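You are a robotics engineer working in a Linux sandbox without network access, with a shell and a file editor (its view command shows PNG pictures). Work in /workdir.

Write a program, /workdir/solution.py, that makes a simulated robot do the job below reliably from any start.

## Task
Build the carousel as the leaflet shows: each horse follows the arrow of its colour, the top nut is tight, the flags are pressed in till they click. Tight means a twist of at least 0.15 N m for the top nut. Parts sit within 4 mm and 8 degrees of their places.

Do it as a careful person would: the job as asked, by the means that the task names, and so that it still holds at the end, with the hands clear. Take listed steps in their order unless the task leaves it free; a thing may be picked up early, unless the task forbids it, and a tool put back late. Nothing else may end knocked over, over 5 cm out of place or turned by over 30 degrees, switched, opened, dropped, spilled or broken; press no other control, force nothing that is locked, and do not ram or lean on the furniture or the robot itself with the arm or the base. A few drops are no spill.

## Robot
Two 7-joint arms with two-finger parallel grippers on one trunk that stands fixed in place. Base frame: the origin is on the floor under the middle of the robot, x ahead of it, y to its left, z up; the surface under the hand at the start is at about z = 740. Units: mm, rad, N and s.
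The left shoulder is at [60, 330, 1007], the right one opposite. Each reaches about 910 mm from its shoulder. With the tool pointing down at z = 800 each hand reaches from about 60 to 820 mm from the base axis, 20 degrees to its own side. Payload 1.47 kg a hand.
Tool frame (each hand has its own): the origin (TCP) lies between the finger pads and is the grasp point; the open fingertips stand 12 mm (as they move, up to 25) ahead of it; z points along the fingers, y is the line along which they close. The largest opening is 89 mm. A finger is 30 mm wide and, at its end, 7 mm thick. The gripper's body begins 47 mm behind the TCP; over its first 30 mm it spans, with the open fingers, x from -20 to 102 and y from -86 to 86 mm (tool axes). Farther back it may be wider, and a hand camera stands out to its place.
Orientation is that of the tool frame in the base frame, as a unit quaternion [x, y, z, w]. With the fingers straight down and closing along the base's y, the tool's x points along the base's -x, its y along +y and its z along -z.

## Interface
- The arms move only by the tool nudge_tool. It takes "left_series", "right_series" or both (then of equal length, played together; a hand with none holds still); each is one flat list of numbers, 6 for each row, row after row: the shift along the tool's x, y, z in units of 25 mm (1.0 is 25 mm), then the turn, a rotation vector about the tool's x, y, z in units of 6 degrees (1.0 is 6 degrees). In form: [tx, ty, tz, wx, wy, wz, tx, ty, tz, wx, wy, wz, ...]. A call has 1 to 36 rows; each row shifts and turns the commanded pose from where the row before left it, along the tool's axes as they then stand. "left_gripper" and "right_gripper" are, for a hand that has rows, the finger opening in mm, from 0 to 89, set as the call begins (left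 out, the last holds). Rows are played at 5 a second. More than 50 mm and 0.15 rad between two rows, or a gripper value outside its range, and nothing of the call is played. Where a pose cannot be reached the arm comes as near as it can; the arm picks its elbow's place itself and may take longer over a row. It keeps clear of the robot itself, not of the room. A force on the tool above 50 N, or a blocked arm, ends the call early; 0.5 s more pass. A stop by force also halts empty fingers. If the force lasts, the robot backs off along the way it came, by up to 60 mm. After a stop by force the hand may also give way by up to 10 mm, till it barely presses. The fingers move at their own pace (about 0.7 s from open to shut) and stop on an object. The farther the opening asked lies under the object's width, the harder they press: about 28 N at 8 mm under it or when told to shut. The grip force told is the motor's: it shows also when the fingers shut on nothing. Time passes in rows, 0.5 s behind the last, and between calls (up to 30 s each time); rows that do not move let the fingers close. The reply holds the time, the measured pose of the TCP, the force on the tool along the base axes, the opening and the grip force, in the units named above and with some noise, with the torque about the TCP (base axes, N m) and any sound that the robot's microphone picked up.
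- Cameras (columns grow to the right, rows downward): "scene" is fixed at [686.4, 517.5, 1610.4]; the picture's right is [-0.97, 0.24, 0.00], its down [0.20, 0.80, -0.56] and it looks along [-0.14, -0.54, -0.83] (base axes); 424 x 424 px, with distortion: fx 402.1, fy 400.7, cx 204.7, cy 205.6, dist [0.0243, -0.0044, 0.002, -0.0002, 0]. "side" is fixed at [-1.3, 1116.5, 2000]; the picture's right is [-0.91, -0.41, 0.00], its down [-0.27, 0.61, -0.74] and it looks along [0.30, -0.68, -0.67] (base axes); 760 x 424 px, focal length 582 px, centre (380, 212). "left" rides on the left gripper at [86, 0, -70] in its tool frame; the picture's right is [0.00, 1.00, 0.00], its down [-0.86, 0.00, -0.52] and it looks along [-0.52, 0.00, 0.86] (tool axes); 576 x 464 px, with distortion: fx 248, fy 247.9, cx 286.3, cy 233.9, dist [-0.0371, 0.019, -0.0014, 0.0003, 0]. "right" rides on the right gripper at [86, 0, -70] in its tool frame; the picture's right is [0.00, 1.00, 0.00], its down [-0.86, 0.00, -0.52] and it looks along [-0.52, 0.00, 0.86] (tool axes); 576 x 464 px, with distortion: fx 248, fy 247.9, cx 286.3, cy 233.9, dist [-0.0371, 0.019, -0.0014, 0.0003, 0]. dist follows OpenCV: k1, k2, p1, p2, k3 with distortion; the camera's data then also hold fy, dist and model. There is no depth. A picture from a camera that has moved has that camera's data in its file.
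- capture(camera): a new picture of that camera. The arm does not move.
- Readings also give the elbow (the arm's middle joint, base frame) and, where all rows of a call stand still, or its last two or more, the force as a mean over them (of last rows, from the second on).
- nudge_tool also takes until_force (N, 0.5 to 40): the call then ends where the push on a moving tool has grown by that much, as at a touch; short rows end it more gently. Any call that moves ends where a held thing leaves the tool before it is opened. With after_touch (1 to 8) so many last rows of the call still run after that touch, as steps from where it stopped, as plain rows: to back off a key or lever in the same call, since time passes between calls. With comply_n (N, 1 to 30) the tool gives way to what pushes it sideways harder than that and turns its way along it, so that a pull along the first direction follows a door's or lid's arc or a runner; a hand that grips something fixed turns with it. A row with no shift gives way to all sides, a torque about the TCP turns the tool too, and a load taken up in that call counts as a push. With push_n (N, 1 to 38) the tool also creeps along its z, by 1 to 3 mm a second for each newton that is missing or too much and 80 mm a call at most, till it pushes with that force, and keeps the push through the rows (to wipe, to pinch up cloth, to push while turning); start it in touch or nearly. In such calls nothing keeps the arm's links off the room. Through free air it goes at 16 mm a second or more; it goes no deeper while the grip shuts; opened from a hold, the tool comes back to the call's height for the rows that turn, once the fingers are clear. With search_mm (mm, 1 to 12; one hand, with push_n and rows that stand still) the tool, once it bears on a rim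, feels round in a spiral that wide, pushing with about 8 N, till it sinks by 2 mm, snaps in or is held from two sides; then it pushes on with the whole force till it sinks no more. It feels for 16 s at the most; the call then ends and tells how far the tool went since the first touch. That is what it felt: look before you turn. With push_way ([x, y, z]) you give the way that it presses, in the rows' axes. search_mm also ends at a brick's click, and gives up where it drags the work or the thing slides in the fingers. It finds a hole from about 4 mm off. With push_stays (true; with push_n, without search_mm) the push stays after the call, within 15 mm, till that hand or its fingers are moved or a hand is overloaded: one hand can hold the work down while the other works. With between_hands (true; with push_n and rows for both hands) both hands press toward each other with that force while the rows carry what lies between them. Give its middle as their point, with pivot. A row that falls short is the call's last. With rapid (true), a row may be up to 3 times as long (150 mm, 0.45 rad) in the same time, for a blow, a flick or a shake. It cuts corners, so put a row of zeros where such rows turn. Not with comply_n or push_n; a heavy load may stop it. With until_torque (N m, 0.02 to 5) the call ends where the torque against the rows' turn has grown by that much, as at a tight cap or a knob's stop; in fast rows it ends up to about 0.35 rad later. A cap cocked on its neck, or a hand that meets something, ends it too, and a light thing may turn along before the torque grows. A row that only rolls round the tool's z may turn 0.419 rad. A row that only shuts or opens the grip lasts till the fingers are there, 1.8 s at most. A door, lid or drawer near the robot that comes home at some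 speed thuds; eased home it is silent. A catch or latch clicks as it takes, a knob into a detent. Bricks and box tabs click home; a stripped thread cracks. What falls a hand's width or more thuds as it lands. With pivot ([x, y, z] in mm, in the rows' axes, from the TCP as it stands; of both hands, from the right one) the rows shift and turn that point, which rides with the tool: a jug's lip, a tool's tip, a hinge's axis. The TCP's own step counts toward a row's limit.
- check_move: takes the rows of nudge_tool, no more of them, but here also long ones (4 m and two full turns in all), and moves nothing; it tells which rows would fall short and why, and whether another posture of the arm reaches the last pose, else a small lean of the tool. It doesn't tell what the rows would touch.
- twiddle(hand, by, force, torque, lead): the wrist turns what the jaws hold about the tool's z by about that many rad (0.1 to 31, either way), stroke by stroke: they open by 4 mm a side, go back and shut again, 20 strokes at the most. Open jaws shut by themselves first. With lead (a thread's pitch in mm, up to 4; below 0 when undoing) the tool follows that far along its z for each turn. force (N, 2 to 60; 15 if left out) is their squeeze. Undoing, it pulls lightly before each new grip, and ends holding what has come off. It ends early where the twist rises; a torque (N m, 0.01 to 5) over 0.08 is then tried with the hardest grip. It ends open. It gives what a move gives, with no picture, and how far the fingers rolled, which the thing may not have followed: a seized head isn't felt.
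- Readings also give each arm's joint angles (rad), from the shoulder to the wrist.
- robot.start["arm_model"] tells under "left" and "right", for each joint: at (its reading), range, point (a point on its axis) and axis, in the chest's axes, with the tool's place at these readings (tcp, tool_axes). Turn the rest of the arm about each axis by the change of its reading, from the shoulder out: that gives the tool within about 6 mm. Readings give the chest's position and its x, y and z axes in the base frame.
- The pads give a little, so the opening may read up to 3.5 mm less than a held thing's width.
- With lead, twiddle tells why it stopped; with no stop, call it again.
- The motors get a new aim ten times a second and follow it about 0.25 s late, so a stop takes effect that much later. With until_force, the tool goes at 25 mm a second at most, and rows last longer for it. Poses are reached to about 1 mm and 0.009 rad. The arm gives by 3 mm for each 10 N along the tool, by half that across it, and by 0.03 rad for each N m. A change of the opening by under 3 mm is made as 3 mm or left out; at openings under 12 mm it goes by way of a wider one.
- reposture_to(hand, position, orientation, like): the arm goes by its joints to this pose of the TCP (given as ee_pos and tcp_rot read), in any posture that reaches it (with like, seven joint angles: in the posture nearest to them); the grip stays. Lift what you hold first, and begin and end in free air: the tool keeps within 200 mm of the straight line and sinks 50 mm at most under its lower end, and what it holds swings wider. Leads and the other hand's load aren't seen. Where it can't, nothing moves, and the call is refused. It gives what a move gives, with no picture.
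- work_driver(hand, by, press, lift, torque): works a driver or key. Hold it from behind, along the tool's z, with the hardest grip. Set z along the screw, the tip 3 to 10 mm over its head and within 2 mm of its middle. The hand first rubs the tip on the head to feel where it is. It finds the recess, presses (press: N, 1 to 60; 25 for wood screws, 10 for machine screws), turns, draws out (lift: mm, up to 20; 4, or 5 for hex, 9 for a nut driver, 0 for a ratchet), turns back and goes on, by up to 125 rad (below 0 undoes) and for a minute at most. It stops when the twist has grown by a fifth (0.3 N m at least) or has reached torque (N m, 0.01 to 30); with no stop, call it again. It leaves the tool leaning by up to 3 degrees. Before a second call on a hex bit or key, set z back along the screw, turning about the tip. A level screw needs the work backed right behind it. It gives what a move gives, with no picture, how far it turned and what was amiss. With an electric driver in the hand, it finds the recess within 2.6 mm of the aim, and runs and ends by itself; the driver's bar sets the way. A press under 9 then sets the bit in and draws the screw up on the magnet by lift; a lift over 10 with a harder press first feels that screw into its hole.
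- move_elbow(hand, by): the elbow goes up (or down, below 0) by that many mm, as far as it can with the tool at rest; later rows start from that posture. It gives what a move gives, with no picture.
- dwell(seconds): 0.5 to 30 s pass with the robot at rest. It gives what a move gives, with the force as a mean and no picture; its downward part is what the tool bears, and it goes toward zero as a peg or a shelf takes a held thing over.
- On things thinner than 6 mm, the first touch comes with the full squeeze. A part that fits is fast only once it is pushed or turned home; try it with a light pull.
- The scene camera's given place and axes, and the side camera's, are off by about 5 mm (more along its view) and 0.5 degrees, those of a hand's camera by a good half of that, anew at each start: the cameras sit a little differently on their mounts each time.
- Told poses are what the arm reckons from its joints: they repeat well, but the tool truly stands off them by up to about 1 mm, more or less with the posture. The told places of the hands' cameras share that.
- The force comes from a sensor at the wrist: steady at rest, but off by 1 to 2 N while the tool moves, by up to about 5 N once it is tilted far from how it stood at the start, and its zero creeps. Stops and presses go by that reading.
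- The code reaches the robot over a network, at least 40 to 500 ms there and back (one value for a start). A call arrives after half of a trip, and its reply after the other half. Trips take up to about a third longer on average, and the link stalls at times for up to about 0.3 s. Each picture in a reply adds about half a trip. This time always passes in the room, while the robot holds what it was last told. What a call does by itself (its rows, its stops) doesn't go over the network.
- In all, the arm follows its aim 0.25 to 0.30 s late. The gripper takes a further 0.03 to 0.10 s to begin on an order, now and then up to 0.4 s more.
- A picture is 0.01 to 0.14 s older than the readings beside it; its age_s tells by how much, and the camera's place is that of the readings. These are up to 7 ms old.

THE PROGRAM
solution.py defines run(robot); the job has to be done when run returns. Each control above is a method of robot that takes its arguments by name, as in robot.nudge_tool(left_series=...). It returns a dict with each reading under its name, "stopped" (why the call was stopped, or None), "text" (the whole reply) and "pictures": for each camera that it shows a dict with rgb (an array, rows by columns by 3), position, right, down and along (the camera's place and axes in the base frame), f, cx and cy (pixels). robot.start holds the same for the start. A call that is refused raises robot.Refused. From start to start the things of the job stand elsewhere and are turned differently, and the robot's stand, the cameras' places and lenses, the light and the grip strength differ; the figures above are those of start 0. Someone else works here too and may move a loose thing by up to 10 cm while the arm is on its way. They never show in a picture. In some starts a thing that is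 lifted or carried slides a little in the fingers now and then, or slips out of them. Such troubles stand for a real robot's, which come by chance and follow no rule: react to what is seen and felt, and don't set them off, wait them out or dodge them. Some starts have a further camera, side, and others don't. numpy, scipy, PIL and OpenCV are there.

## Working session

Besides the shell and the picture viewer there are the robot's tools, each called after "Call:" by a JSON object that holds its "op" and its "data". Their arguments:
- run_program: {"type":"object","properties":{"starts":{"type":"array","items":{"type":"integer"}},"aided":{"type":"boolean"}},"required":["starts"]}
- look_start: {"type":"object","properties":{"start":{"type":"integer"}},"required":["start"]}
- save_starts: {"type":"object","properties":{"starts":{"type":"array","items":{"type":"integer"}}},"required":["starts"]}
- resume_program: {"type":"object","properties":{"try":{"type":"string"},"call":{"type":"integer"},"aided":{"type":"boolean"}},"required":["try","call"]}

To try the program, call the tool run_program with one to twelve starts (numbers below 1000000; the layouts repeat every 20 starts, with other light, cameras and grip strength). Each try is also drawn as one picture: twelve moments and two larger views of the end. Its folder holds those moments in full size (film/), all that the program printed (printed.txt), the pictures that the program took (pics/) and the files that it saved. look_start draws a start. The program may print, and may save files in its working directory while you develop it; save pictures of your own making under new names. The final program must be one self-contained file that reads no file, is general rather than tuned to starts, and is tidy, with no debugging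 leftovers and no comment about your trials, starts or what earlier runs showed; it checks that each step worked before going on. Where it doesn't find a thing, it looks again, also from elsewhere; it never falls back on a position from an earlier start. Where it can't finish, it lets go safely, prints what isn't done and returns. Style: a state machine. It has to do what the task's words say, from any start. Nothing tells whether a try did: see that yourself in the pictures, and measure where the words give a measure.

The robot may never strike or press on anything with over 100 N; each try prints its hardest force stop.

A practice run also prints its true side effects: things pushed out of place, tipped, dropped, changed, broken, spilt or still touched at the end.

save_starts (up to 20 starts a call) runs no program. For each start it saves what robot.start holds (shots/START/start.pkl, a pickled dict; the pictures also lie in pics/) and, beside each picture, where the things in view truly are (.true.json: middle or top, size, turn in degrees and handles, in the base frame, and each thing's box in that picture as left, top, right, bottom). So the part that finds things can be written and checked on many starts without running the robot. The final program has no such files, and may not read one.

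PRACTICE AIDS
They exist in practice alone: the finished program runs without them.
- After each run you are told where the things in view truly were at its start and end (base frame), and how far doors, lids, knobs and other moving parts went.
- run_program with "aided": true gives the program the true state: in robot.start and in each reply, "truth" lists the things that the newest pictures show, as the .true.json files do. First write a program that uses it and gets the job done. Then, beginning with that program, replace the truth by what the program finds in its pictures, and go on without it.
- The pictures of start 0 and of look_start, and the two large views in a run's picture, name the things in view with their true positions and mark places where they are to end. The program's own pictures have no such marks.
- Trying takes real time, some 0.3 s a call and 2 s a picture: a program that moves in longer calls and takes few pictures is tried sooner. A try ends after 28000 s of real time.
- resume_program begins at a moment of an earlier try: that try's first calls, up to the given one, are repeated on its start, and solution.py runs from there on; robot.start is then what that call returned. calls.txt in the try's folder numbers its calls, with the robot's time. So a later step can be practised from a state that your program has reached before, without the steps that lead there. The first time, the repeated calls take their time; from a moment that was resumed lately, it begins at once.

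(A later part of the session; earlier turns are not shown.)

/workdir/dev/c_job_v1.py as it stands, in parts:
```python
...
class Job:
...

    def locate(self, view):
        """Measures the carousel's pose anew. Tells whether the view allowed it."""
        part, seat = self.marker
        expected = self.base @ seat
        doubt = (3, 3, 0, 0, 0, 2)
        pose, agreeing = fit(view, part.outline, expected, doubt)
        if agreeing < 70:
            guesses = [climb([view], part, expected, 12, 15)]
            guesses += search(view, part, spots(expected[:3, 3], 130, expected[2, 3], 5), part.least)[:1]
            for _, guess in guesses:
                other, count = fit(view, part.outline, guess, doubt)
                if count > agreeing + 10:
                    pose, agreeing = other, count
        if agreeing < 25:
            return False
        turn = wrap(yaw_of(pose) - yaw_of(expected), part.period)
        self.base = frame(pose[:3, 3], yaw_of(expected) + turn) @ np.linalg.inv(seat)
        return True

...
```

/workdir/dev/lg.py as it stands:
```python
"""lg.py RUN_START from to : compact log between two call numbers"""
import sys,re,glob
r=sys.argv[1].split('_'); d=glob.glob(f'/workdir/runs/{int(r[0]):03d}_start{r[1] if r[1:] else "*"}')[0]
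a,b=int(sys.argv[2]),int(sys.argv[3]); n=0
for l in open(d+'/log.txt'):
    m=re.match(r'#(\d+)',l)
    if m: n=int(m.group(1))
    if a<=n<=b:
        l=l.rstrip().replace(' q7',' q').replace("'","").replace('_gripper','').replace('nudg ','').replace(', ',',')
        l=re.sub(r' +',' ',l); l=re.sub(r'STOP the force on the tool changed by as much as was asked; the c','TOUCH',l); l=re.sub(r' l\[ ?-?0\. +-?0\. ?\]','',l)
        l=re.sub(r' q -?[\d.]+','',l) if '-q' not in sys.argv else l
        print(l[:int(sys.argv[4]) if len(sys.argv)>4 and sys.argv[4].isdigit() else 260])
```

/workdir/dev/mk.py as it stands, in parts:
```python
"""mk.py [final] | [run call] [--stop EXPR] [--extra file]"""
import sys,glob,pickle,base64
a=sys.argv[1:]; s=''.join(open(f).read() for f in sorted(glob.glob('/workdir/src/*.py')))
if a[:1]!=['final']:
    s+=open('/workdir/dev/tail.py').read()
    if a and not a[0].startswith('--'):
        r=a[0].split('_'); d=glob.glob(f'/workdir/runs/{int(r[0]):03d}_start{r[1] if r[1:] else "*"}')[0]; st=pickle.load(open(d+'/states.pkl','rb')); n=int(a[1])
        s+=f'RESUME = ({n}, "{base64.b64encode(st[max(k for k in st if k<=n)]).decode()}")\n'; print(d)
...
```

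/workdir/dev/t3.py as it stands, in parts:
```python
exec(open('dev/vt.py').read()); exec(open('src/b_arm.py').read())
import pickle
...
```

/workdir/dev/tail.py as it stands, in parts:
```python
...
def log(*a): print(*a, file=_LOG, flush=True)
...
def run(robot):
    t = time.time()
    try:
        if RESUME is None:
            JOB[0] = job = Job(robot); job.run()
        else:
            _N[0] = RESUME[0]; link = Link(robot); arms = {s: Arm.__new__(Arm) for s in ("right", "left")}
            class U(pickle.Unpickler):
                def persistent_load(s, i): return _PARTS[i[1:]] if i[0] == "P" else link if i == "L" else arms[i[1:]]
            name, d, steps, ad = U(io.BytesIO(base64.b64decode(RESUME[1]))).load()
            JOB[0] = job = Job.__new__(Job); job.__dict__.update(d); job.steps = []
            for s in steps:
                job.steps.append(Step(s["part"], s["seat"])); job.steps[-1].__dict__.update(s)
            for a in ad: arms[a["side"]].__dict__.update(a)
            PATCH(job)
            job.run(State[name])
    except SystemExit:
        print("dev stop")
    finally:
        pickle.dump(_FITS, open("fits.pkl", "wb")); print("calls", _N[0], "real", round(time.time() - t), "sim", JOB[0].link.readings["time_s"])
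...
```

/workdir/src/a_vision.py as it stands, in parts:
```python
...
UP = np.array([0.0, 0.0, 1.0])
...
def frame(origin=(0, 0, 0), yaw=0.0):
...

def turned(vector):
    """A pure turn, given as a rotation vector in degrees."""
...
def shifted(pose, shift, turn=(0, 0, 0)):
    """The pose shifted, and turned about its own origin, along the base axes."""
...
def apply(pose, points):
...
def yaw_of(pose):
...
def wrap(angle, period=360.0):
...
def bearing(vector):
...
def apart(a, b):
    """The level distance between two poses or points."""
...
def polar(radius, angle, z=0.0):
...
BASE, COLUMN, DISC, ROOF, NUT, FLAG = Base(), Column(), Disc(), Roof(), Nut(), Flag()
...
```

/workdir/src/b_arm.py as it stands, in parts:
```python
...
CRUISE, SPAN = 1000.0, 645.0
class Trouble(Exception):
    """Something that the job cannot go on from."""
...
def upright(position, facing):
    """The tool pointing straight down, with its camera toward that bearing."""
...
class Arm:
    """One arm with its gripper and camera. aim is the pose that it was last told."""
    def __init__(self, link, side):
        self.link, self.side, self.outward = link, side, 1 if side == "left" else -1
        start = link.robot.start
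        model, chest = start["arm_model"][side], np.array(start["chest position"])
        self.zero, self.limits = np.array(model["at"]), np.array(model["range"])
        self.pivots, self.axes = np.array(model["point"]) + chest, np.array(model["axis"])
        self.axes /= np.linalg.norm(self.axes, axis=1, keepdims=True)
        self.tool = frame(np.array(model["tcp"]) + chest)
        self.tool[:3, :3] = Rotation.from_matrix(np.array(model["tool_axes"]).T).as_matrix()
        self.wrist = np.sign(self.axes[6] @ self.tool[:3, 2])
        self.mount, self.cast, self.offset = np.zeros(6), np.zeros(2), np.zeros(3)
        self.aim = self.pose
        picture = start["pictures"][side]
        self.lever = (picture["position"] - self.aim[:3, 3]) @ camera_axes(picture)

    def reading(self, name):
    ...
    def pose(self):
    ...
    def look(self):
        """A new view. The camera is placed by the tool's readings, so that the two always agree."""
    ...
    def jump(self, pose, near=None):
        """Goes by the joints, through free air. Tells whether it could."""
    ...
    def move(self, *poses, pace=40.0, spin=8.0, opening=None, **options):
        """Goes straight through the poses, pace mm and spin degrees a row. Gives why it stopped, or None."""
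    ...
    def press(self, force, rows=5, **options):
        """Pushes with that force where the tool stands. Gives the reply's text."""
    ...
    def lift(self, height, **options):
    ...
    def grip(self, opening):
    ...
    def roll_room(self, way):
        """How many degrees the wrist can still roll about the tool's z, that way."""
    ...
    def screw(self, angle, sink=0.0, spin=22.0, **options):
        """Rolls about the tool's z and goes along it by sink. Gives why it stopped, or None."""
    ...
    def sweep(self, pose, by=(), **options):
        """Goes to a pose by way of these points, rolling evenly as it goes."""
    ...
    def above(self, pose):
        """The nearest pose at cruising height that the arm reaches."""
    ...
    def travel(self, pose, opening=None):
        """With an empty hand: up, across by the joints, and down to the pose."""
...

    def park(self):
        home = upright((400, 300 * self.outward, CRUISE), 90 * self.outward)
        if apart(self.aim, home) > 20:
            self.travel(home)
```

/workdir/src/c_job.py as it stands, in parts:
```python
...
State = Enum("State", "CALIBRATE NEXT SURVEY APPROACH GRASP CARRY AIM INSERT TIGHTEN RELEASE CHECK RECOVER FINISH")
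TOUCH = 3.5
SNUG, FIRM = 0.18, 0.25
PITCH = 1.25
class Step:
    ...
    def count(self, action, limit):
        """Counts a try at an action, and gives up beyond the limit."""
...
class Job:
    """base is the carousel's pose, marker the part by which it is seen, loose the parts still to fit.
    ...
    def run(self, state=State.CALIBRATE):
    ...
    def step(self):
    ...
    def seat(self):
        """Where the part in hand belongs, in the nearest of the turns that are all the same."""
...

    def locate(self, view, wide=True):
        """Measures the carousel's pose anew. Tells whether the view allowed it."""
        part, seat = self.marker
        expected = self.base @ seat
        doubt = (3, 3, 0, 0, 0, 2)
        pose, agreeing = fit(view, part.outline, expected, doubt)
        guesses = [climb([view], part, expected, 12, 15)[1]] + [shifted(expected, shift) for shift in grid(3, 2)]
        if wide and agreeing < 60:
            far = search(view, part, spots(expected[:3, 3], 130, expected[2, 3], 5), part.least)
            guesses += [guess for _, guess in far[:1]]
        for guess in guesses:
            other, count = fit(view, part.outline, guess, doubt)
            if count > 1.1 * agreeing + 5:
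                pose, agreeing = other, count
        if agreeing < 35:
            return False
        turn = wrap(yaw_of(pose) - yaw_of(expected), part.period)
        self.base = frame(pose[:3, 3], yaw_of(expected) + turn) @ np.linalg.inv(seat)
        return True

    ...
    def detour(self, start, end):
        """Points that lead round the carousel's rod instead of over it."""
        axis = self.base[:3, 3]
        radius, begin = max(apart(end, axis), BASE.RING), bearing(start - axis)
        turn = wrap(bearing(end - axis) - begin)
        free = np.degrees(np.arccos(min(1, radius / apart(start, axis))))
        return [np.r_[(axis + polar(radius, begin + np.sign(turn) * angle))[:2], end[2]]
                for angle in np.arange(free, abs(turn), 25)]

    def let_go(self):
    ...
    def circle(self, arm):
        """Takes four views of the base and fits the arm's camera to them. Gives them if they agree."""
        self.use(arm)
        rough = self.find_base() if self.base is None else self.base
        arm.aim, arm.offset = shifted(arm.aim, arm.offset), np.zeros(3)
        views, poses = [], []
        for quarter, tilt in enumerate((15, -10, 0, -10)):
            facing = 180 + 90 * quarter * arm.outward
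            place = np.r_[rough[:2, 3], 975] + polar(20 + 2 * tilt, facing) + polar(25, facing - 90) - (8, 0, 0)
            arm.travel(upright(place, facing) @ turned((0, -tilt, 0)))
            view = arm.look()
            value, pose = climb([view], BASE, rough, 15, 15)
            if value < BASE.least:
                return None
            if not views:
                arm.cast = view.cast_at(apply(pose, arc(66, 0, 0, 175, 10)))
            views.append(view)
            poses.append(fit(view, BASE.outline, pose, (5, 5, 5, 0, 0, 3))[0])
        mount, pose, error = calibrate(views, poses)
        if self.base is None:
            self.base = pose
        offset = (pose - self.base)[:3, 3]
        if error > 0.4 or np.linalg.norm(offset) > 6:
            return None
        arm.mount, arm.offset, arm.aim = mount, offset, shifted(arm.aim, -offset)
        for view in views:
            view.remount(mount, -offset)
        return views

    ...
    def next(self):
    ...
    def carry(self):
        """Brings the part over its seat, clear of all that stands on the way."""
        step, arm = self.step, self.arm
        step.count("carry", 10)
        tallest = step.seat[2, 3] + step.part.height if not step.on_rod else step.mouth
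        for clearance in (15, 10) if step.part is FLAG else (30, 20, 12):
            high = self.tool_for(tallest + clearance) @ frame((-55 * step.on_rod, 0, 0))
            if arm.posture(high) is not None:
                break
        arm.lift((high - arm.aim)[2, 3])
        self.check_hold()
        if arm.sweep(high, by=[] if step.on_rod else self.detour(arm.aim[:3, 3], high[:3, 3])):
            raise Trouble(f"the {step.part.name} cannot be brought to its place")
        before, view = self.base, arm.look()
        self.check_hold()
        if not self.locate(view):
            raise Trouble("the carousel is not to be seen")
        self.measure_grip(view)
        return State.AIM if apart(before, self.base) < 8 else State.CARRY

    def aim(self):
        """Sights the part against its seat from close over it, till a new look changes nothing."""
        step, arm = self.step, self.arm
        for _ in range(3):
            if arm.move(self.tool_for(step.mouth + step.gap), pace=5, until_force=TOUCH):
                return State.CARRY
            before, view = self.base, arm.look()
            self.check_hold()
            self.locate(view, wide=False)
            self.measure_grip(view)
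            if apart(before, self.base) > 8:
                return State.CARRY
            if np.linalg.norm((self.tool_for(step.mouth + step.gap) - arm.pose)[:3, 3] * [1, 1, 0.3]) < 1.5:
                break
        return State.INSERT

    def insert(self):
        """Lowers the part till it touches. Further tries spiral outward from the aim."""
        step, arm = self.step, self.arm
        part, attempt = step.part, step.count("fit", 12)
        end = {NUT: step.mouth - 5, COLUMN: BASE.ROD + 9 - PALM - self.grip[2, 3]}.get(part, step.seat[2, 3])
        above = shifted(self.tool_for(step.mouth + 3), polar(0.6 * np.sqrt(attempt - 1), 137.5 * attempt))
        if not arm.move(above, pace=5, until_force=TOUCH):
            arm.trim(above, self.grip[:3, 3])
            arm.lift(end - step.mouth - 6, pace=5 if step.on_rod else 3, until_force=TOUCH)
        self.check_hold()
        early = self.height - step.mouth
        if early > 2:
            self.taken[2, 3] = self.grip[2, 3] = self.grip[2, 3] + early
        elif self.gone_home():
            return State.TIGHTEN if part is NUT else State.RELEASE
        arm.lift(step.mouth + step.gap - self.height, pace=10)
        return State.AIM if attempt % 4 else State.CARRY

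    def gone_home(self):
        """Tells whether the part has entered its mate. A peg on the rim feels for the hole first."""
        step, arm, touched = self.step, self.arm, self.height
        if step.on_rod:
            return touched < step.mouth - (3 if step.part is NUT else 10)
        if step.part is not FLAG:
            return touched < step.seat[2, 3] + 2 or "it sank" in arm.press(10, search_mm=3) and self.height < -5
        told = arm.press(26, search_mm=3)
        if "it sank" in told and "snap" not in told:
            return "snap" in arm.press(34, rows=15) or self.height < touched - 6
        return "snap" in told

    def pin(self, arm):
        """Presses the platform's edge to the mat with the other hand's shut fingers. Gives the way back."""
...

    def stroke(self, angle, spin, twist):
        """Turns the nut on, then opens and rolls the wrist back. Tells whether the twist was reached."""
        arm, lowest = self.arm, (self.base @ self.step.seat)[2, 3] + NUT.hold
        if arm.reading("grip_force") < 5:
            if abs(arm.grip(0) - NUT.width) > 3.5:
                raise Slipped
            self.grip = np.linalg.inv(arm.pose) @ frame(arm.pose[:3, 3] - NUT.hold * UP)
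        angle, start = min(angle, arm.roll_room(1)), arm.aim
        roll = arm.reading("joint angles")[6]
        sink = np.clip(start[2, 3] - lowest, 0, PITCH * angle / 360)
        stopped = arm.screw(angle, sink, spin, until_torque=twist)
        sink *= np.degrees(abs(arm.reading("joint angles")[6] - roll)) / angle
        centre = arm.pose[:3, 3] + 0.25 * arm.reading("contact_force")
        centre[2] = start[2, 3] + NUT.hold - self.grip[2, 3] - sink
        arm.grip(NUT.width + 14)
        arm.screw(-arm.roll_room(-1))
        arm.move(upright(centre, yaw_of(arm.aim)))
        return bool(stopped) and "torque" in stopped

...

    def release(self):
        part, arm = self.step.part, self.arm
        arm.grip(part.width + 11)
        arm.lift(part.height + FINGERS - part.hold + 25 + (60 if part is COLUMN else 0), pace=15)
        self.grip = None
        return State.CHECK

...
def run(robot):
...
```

```bash
cd /workdir && python3 - <<'E'
import cv2,numpy as np
a=cv2.imread('runs/018_start4/film/08_605s.png'); b=cv2.imread('runs/018_start4/film/06_351s.png')
c=cv2.imread('runs/018_start4/film/09_749s.png'); d=cv2.imread('runs/018_start4/film/10_1027s.png')
cv2.imwrite('v/a.png',np.vstack([np.hstack([a,b]),np.hstack([c,d])]))
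E
```

```text
(no output)
```

View /workdir/v/a.png

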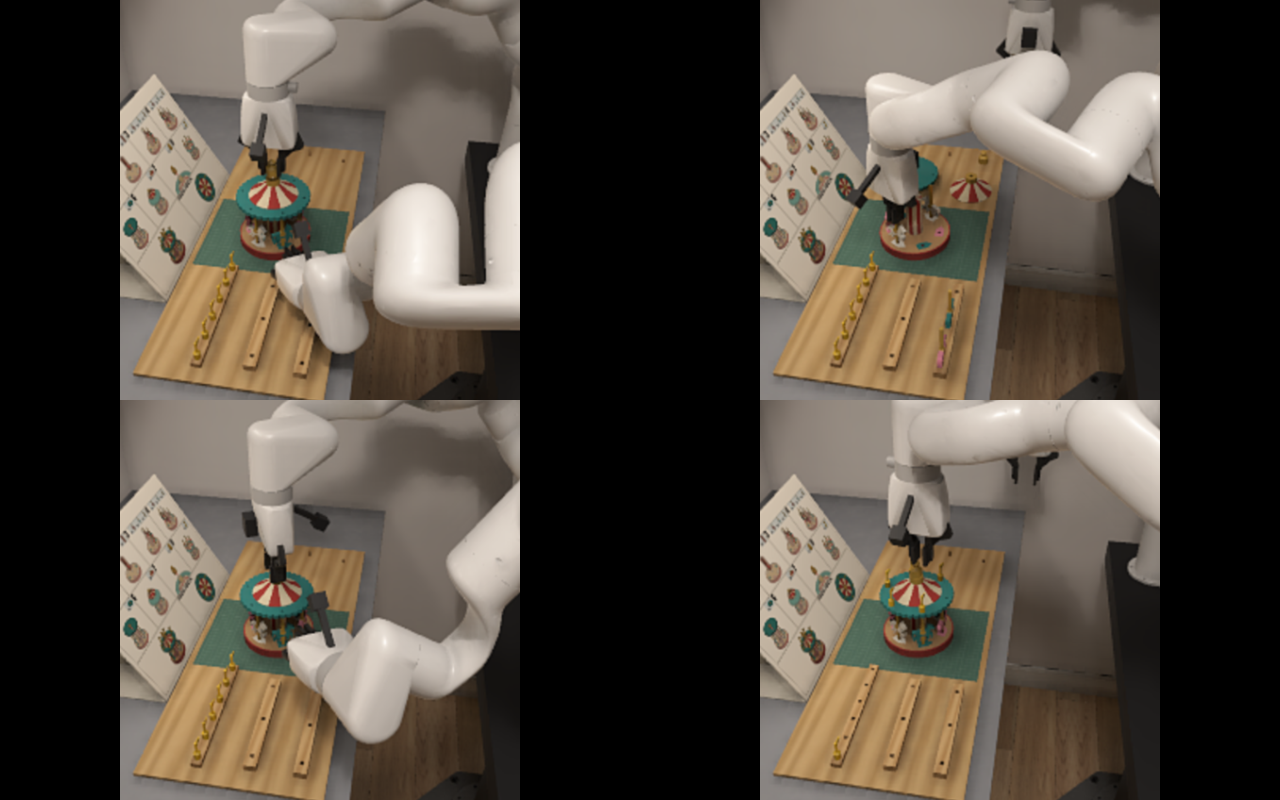

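```bash
cd /workdir && cp src/c_job.py dev/c_job_v2.py && cp src/b_arm.py dev/b_arm_v2.py && cp src/a_vision.py dev/a_vision_v2.py && python3 - <<'E'
import re
p='src/c_job.py'; s=open(p).read()
def rep(a,b,n=1):
    global s
    assert s.count(a)>=1,a
    s=s.replace(a,b)
rep("def locate(self, view, wide=True):","def locate(self, view):")
rep("        if wide and agreeing < 60:","        if agreeing < 60:")
rep("self.locate(view, wide=False)","self.locate(view)")
rep("""        radius, begin = max(apart(end, axis), BASE.RING), bearing(start - axis)
""","""        radius, begin = 45.0, bearing(start - axis)
""")
rep("""        turn = wrap(bearing(end - axis) - begin)
        free = np.degrees(np.arccos(min(1, radius / apart(start, axis))))
        return [np.r_[(axis + polar(radius, begin + np.sign(turn) * angle))[:2], end[2]]
                for angle in np.arange(free, abs(turn), 25)]
""","""        turn = wrap(bearing(end - axis) - begin)
        first, last = (np.degrees(np.arccos(min(1, radius / apart(point, axis)))) for point in (start, end))
        return [np.r_[(axis + polar(radius, begin + np.sign(turn) * angle))[:2], end[2]]
                for angle in np.arange(first, abs(turn) - last, 20)]
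""")
rep("""        if arm.sweep(high, by=[] if step.on_rod else self.detour(arm.aim[:3, 3], high[:3, 3])):
            raise Trouble(f"the {step.part.name} cannot be brought to its place")
        before, view = self.base, arm.look()
""","""        arm.sweep(high, by=[] if step.on_rod else self.detour(arm.aim[:3, 3], high[:3, 3]))
        if apart(arm.pose, high) > 25:
            return State.CARRY
        before, view = self.base, arm.look()
""")
rep("""            arm.lift(end - step.mouth - 6, pace=5 if step.on_rod else 3, until_force=TOUCH)
""","""            pace, force = (5, TOUCH) if step.on_rod else (3, 2 * TOUCH)
            arm.lift(end - step.mouth - 6, pace=pace, until_force=force)
""")
rep("""            return touched < step.seat[2, 3] + 2 or "it sank" in arm.press(10, search_mm=3) and self.height < -5
""","""            if touched > step.seat[2, 3] + 2:
                arm.press(10, search_mm=3)
            return self.height < 0.5 * step.seat[2, 3]
""")
a=s.index("    def stroke(self"); b=s.index("    def release(self")
s=s[:a]+'''    def draw_up(self, zero):
        """Turns the nut on in short steps. Tells whether it then holds the twist."""
        twist = 0.0
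        for _ in range(8):
            if twist > FIRM or self.arm.roll_room(1) < 8:
                break
            self.arm.screw(8, spin=4)
            twist = self.arm.reading("moment")[2] - zero
        return twist > SNUG

    def tighten(self):
        """Runs the nut down in long strokes of the wrist, while the other hand holds the base."""
        arm, helper = self.arm, next(other for other in self.arms if other is not self.arm)
        centre, lowest = apply(self.held, NUT.hold * UP), (self.base @ self.step.seat)[2, 3] + NUT.hold
        arm.aim, zero = arm.pose, arm.reading("moment")[2]
        way_back = self.pin(helper)
        try:
            for _ in range(16):
                angle = arm.roll_room(1)
                sink = np.clip(centre[2] - lowest, 0, PITCH * angle / 360)
                if arm.screw(angle, sink, until_torque=SNUG) and self.draw_up(zero):
                    return State.RELEASE
                centre[2] -= sink
                arm.grip(NUT.width + 14)
                arm.screw(-arm.roll_room(-1))
                arm.aim = arm.pose
                arm.move(upright(centre, yaw_of(arm.aim)))
                if abs(arm.grip(0) - NUT.width) > 3.5:
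                    raise Slipped
            raise Trouble("the top nut does not get tight")
        finally:
            helper.aim = helper.pose
            helper.lift(12, pace=4)
            helper.move(*way_back[1:], pace=20)
            helper.jump(helper.home)

'''+s[b:]
open(p,'w').write(s)
p='src/b_arm.py'; s=open(p).read()
rep("""        home = upright((400, 300 * self.outward, CRUISE), 90 * self.outward)
        if apart(self.aim, home) > 20:
            self.travel(home)""","""        if apart(self.aim, self.home) > 20:
            self.travel(self.home)""")
rep("""        self.aim = self.pose
        picture = start""","""        self.aim, self.home = self.pose, upright((400, 300 * self.outward, CRUISE), 90 * self.outward)
        picture = start""")
open(p,'w').write(s)
E
cat > dev/x3.py <<'E'
def PATCH(job):
    for a in job.arms: a.home = upright((400, 300 * a.outward, CRUISE), 90 * a.outward)
E
grep -n "^== TIGHTEN\|^== APPROACH.*flag 6" runs/018_start8/log.txt runs/018_start4/log.txt; python3 dev/mk.py 18_8 $(grep "== TIGHTEN" runs/018_start8/log.txt | sed 's/.*#\([0-9]*\).*/\1/') --stop "name=='APPROACH' and job.step.part is FLAG" --extra dev/x3.py
```

```text
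runs/018_start8/log.txt:509:== TIGHTEN after #233 top nut 7
runs/018_start4/log.txt:510:== TIGHTEN after #234 top nut 7
runs/018_start4/log.txt:586:== APPROACH after #300 flag 6
/workdir/runs/018_start8
1408 lines
```

Call:
{"op": "resume_program", "data": {"try": "018_start8", "call": 233, "aided": true}}

```text
start 8: the program ran to its end; ended at 649 s after 65 calls; force stops 0; side effects: none; picture: runs/019_start8/film.png
truly, at the start (base frame, mm): striped column middle [578.0, -305.0, 793.0], turned -90.0 degrees; pink horse middle [483.0, 335.0, 800.0], turned -90.0 degrees; white horse middle [568.0, 255.0, 800.0], turned -90.0 degrees; teal horse middle [483.0, 255.0, 800.0], turned -90.0 degrees; pink horse middle [483.0, 175.0, 800.0], turned -90.0 degrees; white horse middle [568.0, 335.0, 800.0], turned -90.0 degrees; teal horse middle [568.0, 175.0, 800.0], turned -90.0 degrees; canopy disc middle [663.0, -185.0, 772.0], turned -90.0 degrees; striped roof middle [503.0, -165.0, 770.0], turned -90.0 degrees; top nut middle [488.0, -290.0, 766.0], turned 90.0 degrees; flag peg middle [658.0, 343.0, 774.0], turned -90.0 degrees; flag peg middle [658.0, 301.0, 774.0], turned -90.0 degrees; flag peg middle [658.0, 259.0, 774.0], turned -90.0 degrees; flag peg middle [658.0, 217.0, 774.0], turned -90.0 degrees; flag peg middle [658.0, 175.0, 774.0], turned -90.0 degrees; flag peg middle [658.0, 133.0, 774.0], turned -90.0 degrees
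truly, at the end (base frame, mm): striped column middle [599.0, 21.0, 812.0], turned -96.0 degrees; pink horse middle [546.0, 27.0, 804.0], turned -98.0 degrees; white horse middle [567.0, -22.0, 804.0], turned -38.0 degrees; teal horse middle [579.0, 69.0, 804.0], turned -158.0 degrees; pink horse middle [652.0, 13.0, 804.0], turned 82.0 degrees; white horse middle [632.0, 62.0, 804.0], turned 142.0 degrees; teal horse middle [620.0, -29.0, 804.0], turned 22.0 degrees; canopy disc middle [600.0, 20.0, 867.0], turned -98.0 degrees; striped roof middle [599.0, 20.0, 885.0], turned -98.0 degrees; top nut middle [599.0, 20.0, 923.0], turned -81.0 degrees; flag peg middle [658.0, 343.0, 774.0], turned -90.0 degrees; flag peg middle [658.0, 301.0, 774.0], turned -90.0 degrees; flag peg middle [658.0, 259.0, 774.0], turned -90.0 degrees; flag peg middle [658.0, 217.0, 774.0], turned -90.0 degrees; flag peg middle [658.0, 175.0, 774.0], turned -90.0 degrees; flag peg middle [658.0, 133.0, 774.0], turned -90.0 degrees
dev stop
calls 298 real 590 sim 649.1
```

```bash
cd /workdir && python3 dev/lg.py 19_8 239 250 170; echo ...; python3 dev/lg.py 19_8 274 300 200
```

```text
#239 529.5 l n10 {push_n: 15,push_stays: True} [554.1,96.3,789.7] b-60.6 [-27.2 47.2] F [-3.6,1.7,14.4] Mz 0.06 op 5.9
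#240 532.2 r n10 {until_torque: 0.18} [598.9,17.5,942.7] b-127.3 [-0.3 0. ] F [-0.2,-2.4,0.1] Mz 0.01 op 24.8
#241 533.6 r n2 {right: 39.0} [599.0,18.6,942.3] b-127.4 [-0.4 0.1] F [-0.1,0.1,0.7] Mz 0.0 op 39.3
#242 537.4 r n15 [599.1,19.0,942.2] b-170.9 [-0.2 -0.2] F [-0.3,-0.4,0.4] Mz 0.0 op 39.3
#243 538.5 r n1 [598.7,18.7,941.5] b-171.2 [-0.1 0.2] F [-0.3,0.0,0.3] Mz 0.0 op 39.3
#244 539.8 r n2 {right: 0.0} [598.7,18.1,942.0] b-171.2 [-0.1 0.2] F [1.5,-1.8,0.4] Mz 0.0 op 24.8
#245 543.5 r n15 {until_torque: 0.18} [598.7,17.6,941.1] b-121.8 [-0.1 0.2] F [0.5,-3.5,1.2] Mz 0.0 op 24.8
#246 544.9 r n2 {right: 39.0} [598.1,19.2,940.9] b-121.3 [-0.3 0.2] F [-0.4,0.1,0.7] Mz 0.0 op 38.9
#247 548.6 r n15 [598.6,18.5,940.2] b-171.3 [0.1 0.1] F [0.0,0.0,-0.1] Mz -0.01 op 38.9
#248 549.5 r n1 [598.3,19.9,940.8] b-171.5 [0.1 0.1] F [-0.1,-0.3,0.4] Mz 0.0 op 38.9
#249 550.8 r n2 {right: 0.0} [599.9,18.7,940.9] b-171.7 [-0.1 0.2] F [2.4,-1.0,0.3] Mz -0.03 op 24.8
#250 554.6 r n15 {until_torque: 0.18} [599.9,19.2,939.8] b-121.6 [-0.3 -0. ] F [3.0,-1.3,0.6] Mz 0.02 op 24.1
...
#274 607.4 r n2 {right: 0.0} [600.2,17.2,935.5] b-171.6 [0.3 0. ] F [-0.1,-2.5,0.8] Mz 0.0 op 24.8
#275 611.2 r n15 {until_torque: 0.18} [597.4,20.0,935.2] b-96.3 [0.2 0.1] F [-1.9,0.1,0.2] Mz -0.04 op 24.8 STOP the torque grew by the amount asked; the commanded pose is n
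#276 612.6 r n3 [597.9,19.8,935.3] b-104.5 [ 0.2 -0. ] F [-0.2,1.2,0.1] Mz 0.03 op 24.8
#277 613.9 r n3 [598.7,19.8,935.1] b-112.6 [0.3 0.3] F [1.8,0.4,0.4] Mz -0.01 op 24.8
#278 615.2 r n3 [598.4,19.2,935.2] b-120.4 [0.1 0.3] F [1.8,-0.8,0.4] Mz 0.16 op 24.8
#279 616.5 r n3 [598.6,19.6,935.4] b-128.5 [0.1 0.3] F [2.4,-0.6,0.4] Mz 0.14 op 24.8
#280 617.9 r n3 [599.1,18.8,935.2] b-136.5 [0.1 0.3] F [1.1,-2.3,1.5] Mz 0.08 op 24.8
#281 619.2 r n2 {right: 39.0} [597.7,19.5,934.8] b-136.5 [0.1 0.1] F [-0.1,-0.1,0.4] Mz -0.01 op 38.9
#282 622.9 r n15 [597.9,19.5,934.4] b-171.3 [0.4 0.1] F [-0.2,0.1,0.1] Mz 0.0 op 38.9
#283 623.9 r n1 [598.9,19.0,936.1] b-171.5 [-0. 0.2] F [0.0,0.0,0.4] Mz -0.01 op 38.9
#284 625.2 r n2 {right: 0.0} [600.1,16.9,936.4] b-171.7 [-0.4 0.2] F [1.6,-2.9,1.7] Mz 0.03 op 24.8
#285 626.4 r n15 {until_torque: 0.18} [600.8,15.0,935.3] b168.0 [-0.3 0.4] F [0.0,-3.0,0.5] Mz 0.03 op 24.8 STOP the torque grew by the amount asked; the commanded pose is n
#286 627.7 r n3 [600.3,15.7,936.1] b160.1 [-0.5 0.4] F [-0.2,-3.0,0.3] Mz 0.05 op 24.8
#287 629.0 r n3 [599.8,15.7,936.3] b152.5 [-0.2 0.5] F [-0.3,-3.5,0.4] Mz 0.22 op 24.8
#288 630.5 r n3 [599.5,15.2,936.3] b144.3 [-0.1 0.5] F [-1.1,-3.5,0.5] Mz 0.15 op 24.8
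#289 631.8 r n3 [599.2,16.1,936.7] b136.0 [-0.2 0.4] F [-2.0,-3.7,0.5] Mz 0.12 op 24.8
#290 633.2 r n3 [599.2,16.2,936.7] b128.0 [-0.3 0.3] F [-0.6,-2.9,0.6] Mz 0.06 op 24.8
#291 634.5 r n3 [598.9,16.5,936.5] b120.5 [0. 0.3] F [-2.8,-3.5,0.7] Mz 0.23 op 24.4
#292 636.0 r n3 [598.4,16.6,936.0] b112.3 [0. 0.4] F [-3.9,-3.8,0.8] Mz 0.28 op 24.4
#293 637.4 l n3 [554.5,97.0,794.0] b-60.0 [-27. 47.3] F [1.2,-0.3,0.2] Mz -0.1 op 5.9
#294 640.3 l n11 [493.9,200.7,921.4] b-60.5 [-27.3 47.2] F [1.0,-0.2,-0.5] Mz -0.08 op 5.9
#295 646.1 repo l n0 [400.0,301.8,1000.6] b90.2 [ 0. -0.2] F [1.2,-0.3,0.0] Mz -0.01 op 5.9
== RELEASE after #295 top nut 7
#296 647.5 r n2 {right: 36.0} [600.7,16.8,936.8] b111.8 [-0.2 0.1] F [0.0,-0.1,0.3] Mz 0.0 op 35.3
#297 649.1 r n4 [599.6,17.0,991.5] b111.8 [-0.2 0.1] F [0.0,0.0,0.2] Mz -0.01 op 35.3
== CHECK after #297 top nut 7
#298 PIC right
 T striped column [599.0,21.0,812.0] -96.0 0
 T canopy disc [600.0,20.0,867.0] -98.0 0
 T striped roof [599.0,20.0,885.0] -98.0 0
 T top nut [599.0,20.0,923.0] -81.0 0
 MOVED flag peg [658. 343. 774.] -90.0 0
 MOVED flag peg [658. 301. 774.] -90.0 0
 MOVED flag peg [658. 259. 774.] -90.0 0
 MOVED flag peg [658. 217. 774.] -90.0 0
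 MOVED flag peg [658. 175. 774.] -90.0 0
 MOVED flag peg [658. 133. 774.] -90.0 0
 locate canopy disc 161 (first 133 max 161) [599.81 18.79 855.81] y-7.8 d [ 1.05 0.4 -0. ] True
 climb top nut 0.84 [598.88 19.3 907. ] y-7.7 d [-1.01 0.51 0. ]
== NEXT after #298 flag 6
== APPROACH after #298 flag 6
```

```bash
cd /workdir && python3 - <<'E'
p='src/c_job.py'; s=open(p).read()
def rep(a,b):
    global s
    assert s.count(a)>=1,a
    s=s.replace(a,b)
rep("""        for quarter, tilt in enumerate((15, -10, 0, -10)):
            facing = 180 + 90 * quarter * arm.outward
            place = np.r_[rough[:2, 3], 975] + polar(20 + 2 * tilt, facing) + polar(25, facing - 90) - (8, 0, 0)
            arm.travel(upright(place, facing) @ turned((0, -tilt, 0)))
            view = arm.look()
            value, pose""","""        for view in arm.look_round(rough[:3, 3]):
            value, pose""")
open(p,'w').write(s)
p='src/b_arm.py'; s=open(p).read()
rep("""    def park(self):""","""    def look_round(self, place):
        \"\"\"Views of a place from four sides.\"\"\"
        shoulder = self.pivots[0]
        ahead = bearing(place - shoulder)
        middle = np.r_[shoulder[:2], 975] + polar(min(apart(place, shoulder) - 8, SPAN - 15), ahead)
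        for quarter, tilt in enumerate((15, -10, 0, -10)):
            facing = ahead + (210 + 90 * quarter) * self.outward
            spot = middle + polar(20 + 2 * tilt, facing) + polar(25, facing - 90)
            self.travel(upright(spot, facing) @ turned((0, -tilt, 0)))
            yield self.look()

    def park(self):""")
open(p,'w').write(s)
p='dev/tail.py'; s=open(p).read()
rep("JOB[0] = job = Job(robot); job.run()","JOB[0] = job = Job(robot); PATCH(job); job.run()")
open(p,'w').write(s)
E
cat > dev/inject.py <<'E'

import random
def inject(job, wanted, seed=0):
    """Opens the fingers part-way through the first carry of the wanted steps."""
    rng = random.Random(seed + int(abs(job.link.robot.start["left_ee_pos"][0]) * 10))
    carry, move = Job.carry, Arm.move
    def carry2(self):
        if self.step.tries["dropped"] or not wanted(self): return carry(self)
        self.step.tries["dropped"] = 1
        def move2(arm, *poses, **k):
            if len(poses) < 3: return move(arm, *poses, **k)
            Arm.move = move
            i = rng.randrange(1, len(poses) - 1)
            move(arm, *poses[:i], **k); log("   INJECT at", arm.pose[:3, 3])
            move(arm, *poses[i:i + 3], opening=self.step.part.width + 6, **k)
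            arm.grip(0); raise Slipped
        Arm.move = move2
        try: return carry(self)
        finally: Arm.move = move
    Job.carry = carry2
E
cat dev/inject.py > dev/x4.py; cat >> dev/x4.py <<'E'
DATA = []
def PATCH(job):
    inject(job, lambda j: not getattr(j.step, "stand", None))
    cal, carry = Job.calibrate, Job.carry
    def cal2(self):
        r = cal(self); s = self.steps
        s[4].stand, s[11].stand, s[12].stand = (465, -40), (465, 10), (465, 60)
        self.steps = s[1:4] + [s[10], s[9], s[8], s[7], s[0], s[4], s[11], s[12]] + s[5:7] + s[13:]
        R, L = self.arms
        R.park(); L.park()
        R.travel(upright((470, -60, 830), 0), opening=20)
        L.jump(upright((470, 170, 1000), 90) @ turned((0, -75, 0)))
        shots = []
        for f, o in ((0, 20), (90, 20), (90, 50)):
            R.sweep(upright((470, -60, 830), f), opening=o); v = L.look(); v.maps = None; v.linear = None; v.rgb = v.rgb.astype(np.uint8)
            shots.append((R.pose, v.__dict__))
        pickle.dump(shots, open("hand.pkl", "wb"))
        L.jump(L.home); R.park()
        return r
    def carry2(self):
        spot = getattr(self.step, "stand", None)
        if not spot: return carry(self)
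        arm = self.arm
        goal = frame((*spot, self.board), yaw_of(self.held)) @ np.linalg.inv(self.grip)
        arm.lift(1000 - arm.aim[2, 3]); arm.sweep(arm.above(goal)); arm.move(shifted(goal, 15 * UP))
        arm.move(shifted(goal, -5 * UP), pace=2, until_force=2); arm.grip(20); arm.lift(70, pace=15); arm.look()
        self.steps.pop(0); self.grip = None
        return State.NEXT if getattr(self.step, "stand", None) else State.FINISH
    def recover(self):
        self.grip = None; place = self.arm.pose[:3, 3]; views = []
        for v in self.arm.look_round(place):
            d = dict(v.__dict__); d.pop("maps"); d.pop("linear"); d["rgb"] = v.rgb.astype(np.uint8); d["truth"] = self.link.readings["truth"]; views.append(d)
        DATA.append(dict(part=self.step.part.name, place=place, views=views, cast=self.arm.cast, base=self.base, found=self.found, loose={k.name: list(v) for k, v in self.loose.items()}))
        pickle.dump(DATA, open("drops.pkl", "wb"))
        self.steps.pop(0)
        return State.NEXT
    Job.calibrate, Job.carry, Job.recover = cal2, carry2, recover
E
python3 dev/mk.py --extra dev/x4.py
```

```text
1468 lines
```

Call:
{"op": "run_program", "data": {"starts": [0,1,2,3,4,5], "aided": true}}

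```text
start 0: the program ran to its end; ended at 522 s after 268 calls; force stops 0; side effects: carousel finial on the floor; picture: runs/020_start0/film.png
truly, at the start (base frame, mm): striped column middle [578.0, -305.0, 793.0], turned -90.0 degrees; pink horse middle [483.0, 335.0, 800.0], turned -90.0 degrees; white horse middle [568.0, 255.0, 800.0], turned -90.0 degrees; teal horse middle [483.0, 255.0, 800.0], turned -90.0 degrees; pink horse middle [483.0, 175.0, 800.0], turned -90.0 degrees; white horse middle [568.0, 335.0, 800.0], turned -90.0 degrees; teal horse middle [568.0, 175.0, 800.0], turned -90.0 degrees; canopy disc middle [663.0, -185.0, 772.0], turned -90.0 degrees; striped roof middle [503.0, -165.0, 770.0], turned -90.0 degrees; top nut middle [488.0, -290.0, 766.0], turned 90.0 degrees; flag peg middle [658.0, 343.0, 774.0], turned -90.0 degrees; flag peg middle [658.0, 301.0, 774.0], turned -90.0 degrees; flag peg middle [658.0, 259.0, 774.0], turned -90.0 degrees; flag peg middle [658.0, 217.0, 774.0], turned -90.0 degrees; flag peg middle [658.0, 175.0, 774.0], turned -90.0 degrees; flag peg middle [658.0, 133.0, 774.0], turned -90.0 degrees
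truly, at the end (base frame, mm): striped column middle [490.0, -244.0, 765.0], turned 53.0 degrees; pink horse middle [483.0, 335.0, 800.0], turned -90.0 degrees; white horse middle [574.0, 91.0, 794.0], turned -57.0 degrees; teal horse middle [483.0, 255.0, 800.0], turned -90.0 degrees; pink horse middle [512.0, 151.0, 800.0], turned -59.0 degrees; white horse middle [465.0, -39.0, 800.0], turned -90.0 degrees; teal horse middle [639.0, 39.0, 819.0], turned -4.0 degrees; canopy disc middle [662.0, -185.0, 772.0], turned -90.0 degrees; striped roof middle [535.0, -120.0, 770.0], turned -90.0 degrees; top nut middle [347.0, -500.0, 12.0], turned 70.0 degrees; flag peg middle [658.0, 343.0, 774.0], turned -90.0 degrees; flag peg middle [658.0, 301.0, 774.0], turned -90.0 degrees; flag peg middle [658.0, 259.0, 774.0], turned -90.0 degrees; flag peg middle [465.0, 53.0, 771.0], turned -89.0 degrees; flag peg middle [657.0, 176.0, 774.0], turned -93.0 degrees; flag peg middle [678.0, 121.0, 759.0], turned -112.0 degrees
Not done: teal horse, pink horse, flag, flag, flag
calls 268 real 626 sim 521.4

start 1: the program ran to its end; ended at 516 s after 278 calls; force stops 0; side effects: none; picture: runs/020_start1/film.png
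truly, at the start (base frame, mm): striped column middle [578.0, -305.0, 793.0], turned -90.0 degrees; pink horse middle [483.0, 335.0, 800.0], turned -90.0 degrees; white horse middle [568.0, 255.0, 800.0], turned -90.0 degrees; teal horse middle [483.0, 255.0, 800.0], turned -90.0 degrees; pink horse middle [483.0, 175.0, 800.0], turned -90.0 degrees; white horse middle [568.0, 335.0, 800.0], turned -90.0 degrees; teal horse middle [568.0, 175.0, 800.0], turned -90.0 degrees; canopy disc middle [663.0, -185.0, 772.0], turned -90.0 degrees; striped roof middle [503.0, -165.0, 770.0], turned -90.0 degrees; top nut middle [488.0, -290.0, 766.0], turned 90.0 degrees; flag peg middle [658.0, 343.0, 774.0], turned -90.0 degrees; flag peg middle [658.0, 301.0, 774.0], turned -90.0 degrees; flag peg middle [658.0, 259.0, 774.0], turned -90.0 degrees; flag peg middle [658.0, 217.0, 774.0], turned -90.0 degrees; flag peg middle [658.0, 175.0, 774.0], turned -90.0 degrees; flag peg middle [658.0, 133.0, 774.0], turned -90.0 degrees
truly, at the end (base frame, mm): striped column middle [621.0, -240.0, 765.0], turned -178.0 degrees; pink horse middle [483.0, 335.0, 800.0], turned -90.0 degrees; white horse middle [566.0, 247.0, 783.0], turned 92.0 degrees; teal horse middle [483.0, 255.0, 800.0], turned -90.0 degrees; pink horse middle [593.0, 126.0, 758.0], turned -123.0 degrees; white horse middle [465.0, -39.0, 800.0], turned -90.0 degrees; teal horse middle [543.0, 103.0, 754.0], turned -64.0 degrees; canopy disc middle [651.0, -119.0, 777.0], turned -106.0 degrees; striped roof middle [538.0, -173.0, 770.0], turned -91.0 degrees; top nut middle [594.0, -94.0, 761.0], turned -123.0 degrees; flag peg middle [658.0, 343.0, 774.0], turned -90.0 degrees; flag peg middle [658.0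, 301.0, 774.0], turned -90.0 degrees; flag peg middle [658.0, 259.0, 774.0], turned -90.0 degrees; flag peg middle [464.0, 52.0, 771.0], turned -91.0 degrees; flag peg middle [465.0, 2.0, 771.0], turned -92.0 degrees; flag peg middle [657.0, -85.0, 753.0], turned 17.0 degrees
Not done: teal horse, pink horse, flag, flag, flag
calls 278 real 612 sim 515.8

start 2: the program ran to its end; ended at 495 s after 262 calls; force stops 0; side effects: none; picture: runs/020_start2/film.png
truly, at the start (base frame, mm): striped column middle [578.0, -305.0, 793.0], turned -90.0 degrees; pink horse middle [483.0, 335.0, 800.0], turned -90.0 degrees; white horse middle [568.0, 255.0, 800.0], turned -90.0 degrees; teal horse middle [483.0, 255.0, 800.0], turned -90.0 degrees; pink horse middle [483.0, 175.0, 800.0], turned -90.0 degrees; white horse middle [568.0, 335.0, 800.0], turned -90.0 degrees; teal horse middle [568.0, 175.0, 800.0], turned -90.0 degrees; canopy disc middle [663.0, -185.0, 772.0], turned -90.0 degrees; striped roof middle [503.0, -165.0, 770.0], turned -90.0 degrees; top nut middle [488.0, -290.0, 766.0], turned 90.0 degrees; flag peg middle [658.0, 343.0, 774.0], turned -90.0 degrees; flag peg middle [658.0, 301.0, 774.0], turned -90.0 degrees; flag peg middle [658.0, 259.0, 774.0], turned -90.0 degrees; flag peg middle [658.0, 217.0, 774.0], turned -90.0 degrees; flag peg middle [658.0, 175.0, 774.0], turned -90.0 degrees; flag peg middle [658.0, 133.0, 774.0], turned -90.0 degrees
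truly, at the end (base frame, mm): striped column middle [630.0, -170.0, 786.0], turned -135.0 degrees; pink horse middle [483.0, 335.0, 800.0], turned -90.0 degrees; white horse middle [499.0, 65.0, 753.0], turned -61.0 degrees; teal horse middle [483.0, 255.0, 800.0], turned -90.0 degrees; pink horse middle [624.0, 57.0, 819.0], turned 57.0 degrees; white horse middle [467.0, -39.0, 800.0], turned -89.0 degrees; teal horse middle [542.0, 111.0, 757.0], turned -80.0 degrees; canopy disc middle [662.0, -139.0, 770.0], turned -92.0 degrees; striped roof middle [544.0, -94.0, 770.0], turned -79.0 degrees; top nut middle [522.0, -295.0, 762.0], turned 84.0 degrees; flag peg middle [658.0, 343.0, 774.0], turned -90.0 degrees; flag peg middle [658.0, 301.0, 774.0], turned -90.0 degrees; flag peg middle [658.0, 259.0, 774.0], turned -90.0 degrees; flag peg middle [465.0, 52.0, 771.0], turned -91.0 degrees; flag peg middle [465.0, 3.0, 771.0], turned -91.0 degrees; flag peg middle [640.0, 100.0, 767.0], turned 2.0 degrees
Not done: teal horse, pink horse, flag, flag, flag
calls 262 real 579 sim 494.5

start 3: the program ran to its end; ended at 472 s after 260 calls; force stops 0; side effects: none; picture: runs/020_start3/film.png
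truly, at the start (base frame, mm): striped column middle [578.0, -305.0, 793.0], turned -90.0 degrees; pink horse middle [483.0, 335.0, 800.0], turned -90.0 degrees; white horse middle [568.0, 255.0, 800.0], turned -90.0 degrees; teal horse middle [483.0, 255.0, 800.0], turned -90.0 degrees; pink horse middle [483.0, 175.0, 800.0], turned -90.0 degrees; white horse middle [568.0, 335.0, 800.0], turned -90.0 degrees; teal horse middle [568.0, 175.0, 800.0], turned -90.0 degrees; canopy disc middle [663.0, -185.0, 772.0], turned -90.0 degrees; striped roof middle [503.0, -165.0, 770.0], turned -90.0 degrees; top nut middle [488.0, -290.0, 766.0], turned 90.0 degrees; flag peg middle [658.0, 343.0, 774.0], turned -90.0 degrees; flag peg middle [658.0, 301.0, 774.0], turned -90.0 degrees; flag peg middle [658.0, 259.0, 774.0], turned -90.0 degrees; flag peg middle [658.0, 217.0, 774.0], turned -90.0 degrees; flag peg middle [658.0, 175.0, 774.0], turned -90.0 degrees; flag peg middle [658.0, 133.0, 774.0], turned -90.0 degrees
truly, at the end (base frame, mm): striped column middle [562.0, -270.0, 765.0], turned -23.0 degrees; pink horse middle [483.0, 335.0, 800.0], turned -90.0 degrees; white horse middle [560.0, 121.0, 800.0], turned -60.0 degrees; teal horse middle [483.0, 255.0, 800.0], turned -90.0 degrees; pink horse middle [554.0, 104.0, 772.0], turned -52.0 degrees; white horse middle [467.0, -39.0, 800.0], turned -89.0 degrees; teal horse middle [623.0, -4.0, 772.0], turned -13.0 degrees; canopy disc middle [632.0, -105.0, 785.0], turned -90.0 degrees; striped roof middle [547.0, -115.0, 770.0], turned -91.0 degrees; top nut middle [505.0, -256.0, 766.0], turned 90.0 degrees; flag peg middle [658.0, 343.0, 774.0], turned -90.0 degrees; flag peg middle [658.0,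 301.0, 774.0], turned -90.0 degrees; flag peg middle [658.0, 259.0, 774.0], turned -90.0 degrees; flag peg middle [457.0, 34.0, 753.0], turned -26.0 degrees; flag peg middle [464.0, -1.0, 770.0], turned -90.0 degrees; flag peg middle [693.0, 22.0, 753.0], turned 10.0 degrees
Not done: teal horse, pink horse, flag, flag, flag
calls 260 real 568 sim 471.6

start 4: the program ran to its end; ended at 657 s after 287 calls; force stops 0; side effects: carousel flag on the floor; picture: runs/020_start4/film.png
truly, at the start (base frame, mm): striped column middle [578.0, -305.0, 793.0], turned -90.0 degrees; pink horse middle [483.0, 335.0, 800.0], turned -90.0 degrees; white horse middle [568.0, 255.0, 800.0], turned -90.0 degrees; teal horse middle [483.0, 255.0, 800.0], turned -90.0 degrees; pink horse middle [483.0, 175.0, 800.0], turned -90.0 degrees; white horse middle [568.0, 335.0, 800.0], turned -90.0 degrees; teal horse middle [568.0, 175.0, 800.0], turned -90.0 degrees; canopy disc middle [663.0, -185.0, 772.0], turned -90.0 degrees; striped roof middle [503.0, -165.0, 770.0], turned -90.0 degrees; top nut middle [488.0, -290.0, 766.0], turned 90.0 degrees; flag peg middle [658.0, 343.0, 774.0], turned -90.0 degrees; flag peg middle [658.0, 301.0, 774.0], turned -90.0 degrees; flag peg middle [658.0, 259.0, 774.0], turned -90.0 degrees; flag peg middle [658.0, 217.0, 774.0], turned -90.0 degrees; flag peg middle [658.0, 175.0, 774.0], turned -90.0 degrees; flag peg middle [658.0, 133.0, 774.0], turned -90.0 degrees
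truly, at the end (base frame, mm): striped column middle [598.0, -169.0, 765.0], turned 159.0 degrees; pink horse middle [483.0, 335.0, 800.0], turned -90.0 degrees; white horse middle [561.0, 172.0, 798.0], turned -92.0 degrees; teal horse middle [518.0, 237.0, 769.0], turned 105.0 degrees; pink horse middle [586.0, 50.0, 772.0], turned 100.0 degrees; white horse middle [465.0, -39.0, 800.0], turned -91.0 degrees; teal horse middle [572.0, 177.0, 800.0], turned -90.0 degrees; canopy disc middle [644.0, -58.0, 776.0], turned -103.0 degrees; striped roof middle [517.0, -143.0, 786.0], turned -99.0 degrees; top nut middle [562.0, -115.0, 766.0], turned 85.0 degrees; flag peg middle [658.0, 343.0, 774.0], turned -90.0 degrees; flag peg middle [658.0, 301.0, 774.0], turned -90.0 degrees; flag peg middle [658.0, 259.0, 774.0], turned -90.0 degrees; flag peg middle [465.0, 53.0, 771.0], turned -88.0 degrees; flag peg middle [465.0, 3.0, 771.0], turned -90.0 degrees; flag peg middle [-105.0, 254.0, 4.0], turned -31.0 degrees
Not done: teal horse, pink horse, flag, flag, flag
calls 287 real 741 sim 656.8

start 5: the program ran to its end; ended at 543 s after 260 calls; force stops 0; side effects: none; picture: runs/020_start5/film.png
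truly, at the start (base frame, mm): striped column middle [578.0, -305.0, 793.0], turned -90.0 degrees; pink horse middle [483.0, 335.0, 800.0], turned -90.0 degrees; white horse middle [568.0, 255.0, 800.0], turned -90.0 degrees; teal horse middle [483.0, 255.0, 800.0], turned -90.0 degrees; pink horse middle [483.0, 175.0, 800.0], turned -90.0 degrees; white horse middle [568.0, 335.0, 800.0], turned -90.0 degrees; teal horse middle [568.0, 175.0, 800.0], turned -90.0 degrees; canopy disc middle [663.0, -185.0, 772.0], turned -90.0 degrees; striped roof middle [503.0, -165.0, 770.0], turned -90.0 degrees; top nut middle [488.0, -290.0, 766.0], turned 90.0 degrees; flag peg middle [658.0, 343.0, 774.0], turned -90.0 degrees; flag peg middle [658.0, 301.0, 774.0], turned -90.0 degrees; flag peg middle [658.0, 259.0, 774.0], turned -90.0 degrees; flag peg middle [658.0, 217.0, 774.0], turned -90.0 degrees; flag peg middle [658.0, 175.0, 774.0], turned -90.0 degrees; flag peg middle [658.0, 133.0, 774.0], turned -90.0 degrees
truly, at the end (base frame, mm): striped column middle [525.0, -291.0, 765.0], turned -16.0 degrees; pink horse middle [483.0, 335.0, 800.0], turned -90.0 degrees; white horse middle [555.0, 301.0, 780.0], turned 98.0 degrees; teal horse middle [483.0, 255.0, 800.0], turned -90.0 degrees; pink horse middle [588.0, 87.0, 819.0], turned 19.0 degrees; white horse middle [467.0, -41.0, 800.0], turned -90.0 degrees; teal horse middle [547.0, 64.0, 784.0], turned 156.0 degrees; canopy disc middle [629.0, -106.0, 776.0], turned -91.0 degrees; striped roof middle [524.0, -141.0, 770.0], turned -90.0 degrees; top nut middle [500.0, -260.0, 766.0], turned 90.0 degrees; flag peg middle [658.0, 343.0, 774.0], turned -90.0 degrees; flag peg middle [658.0, 301.0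, 774.0], turned -90.0 degrees; flag peg middle [658.0, 259.0, 774.0], turned -90.0 degrees; flag peg middle [465.0, 51.0, 771.0], turned -90.0 degrees; flag peg middle [466.0, 1.0, 771.0], turned -89.0 degrees; flag peg middle [708.0, 34.0, 753.0], turned -87.0 degrees
Not done: teal horse, pink horse, flag, flag, flag
calls 260 real 650 sim 543.2
```

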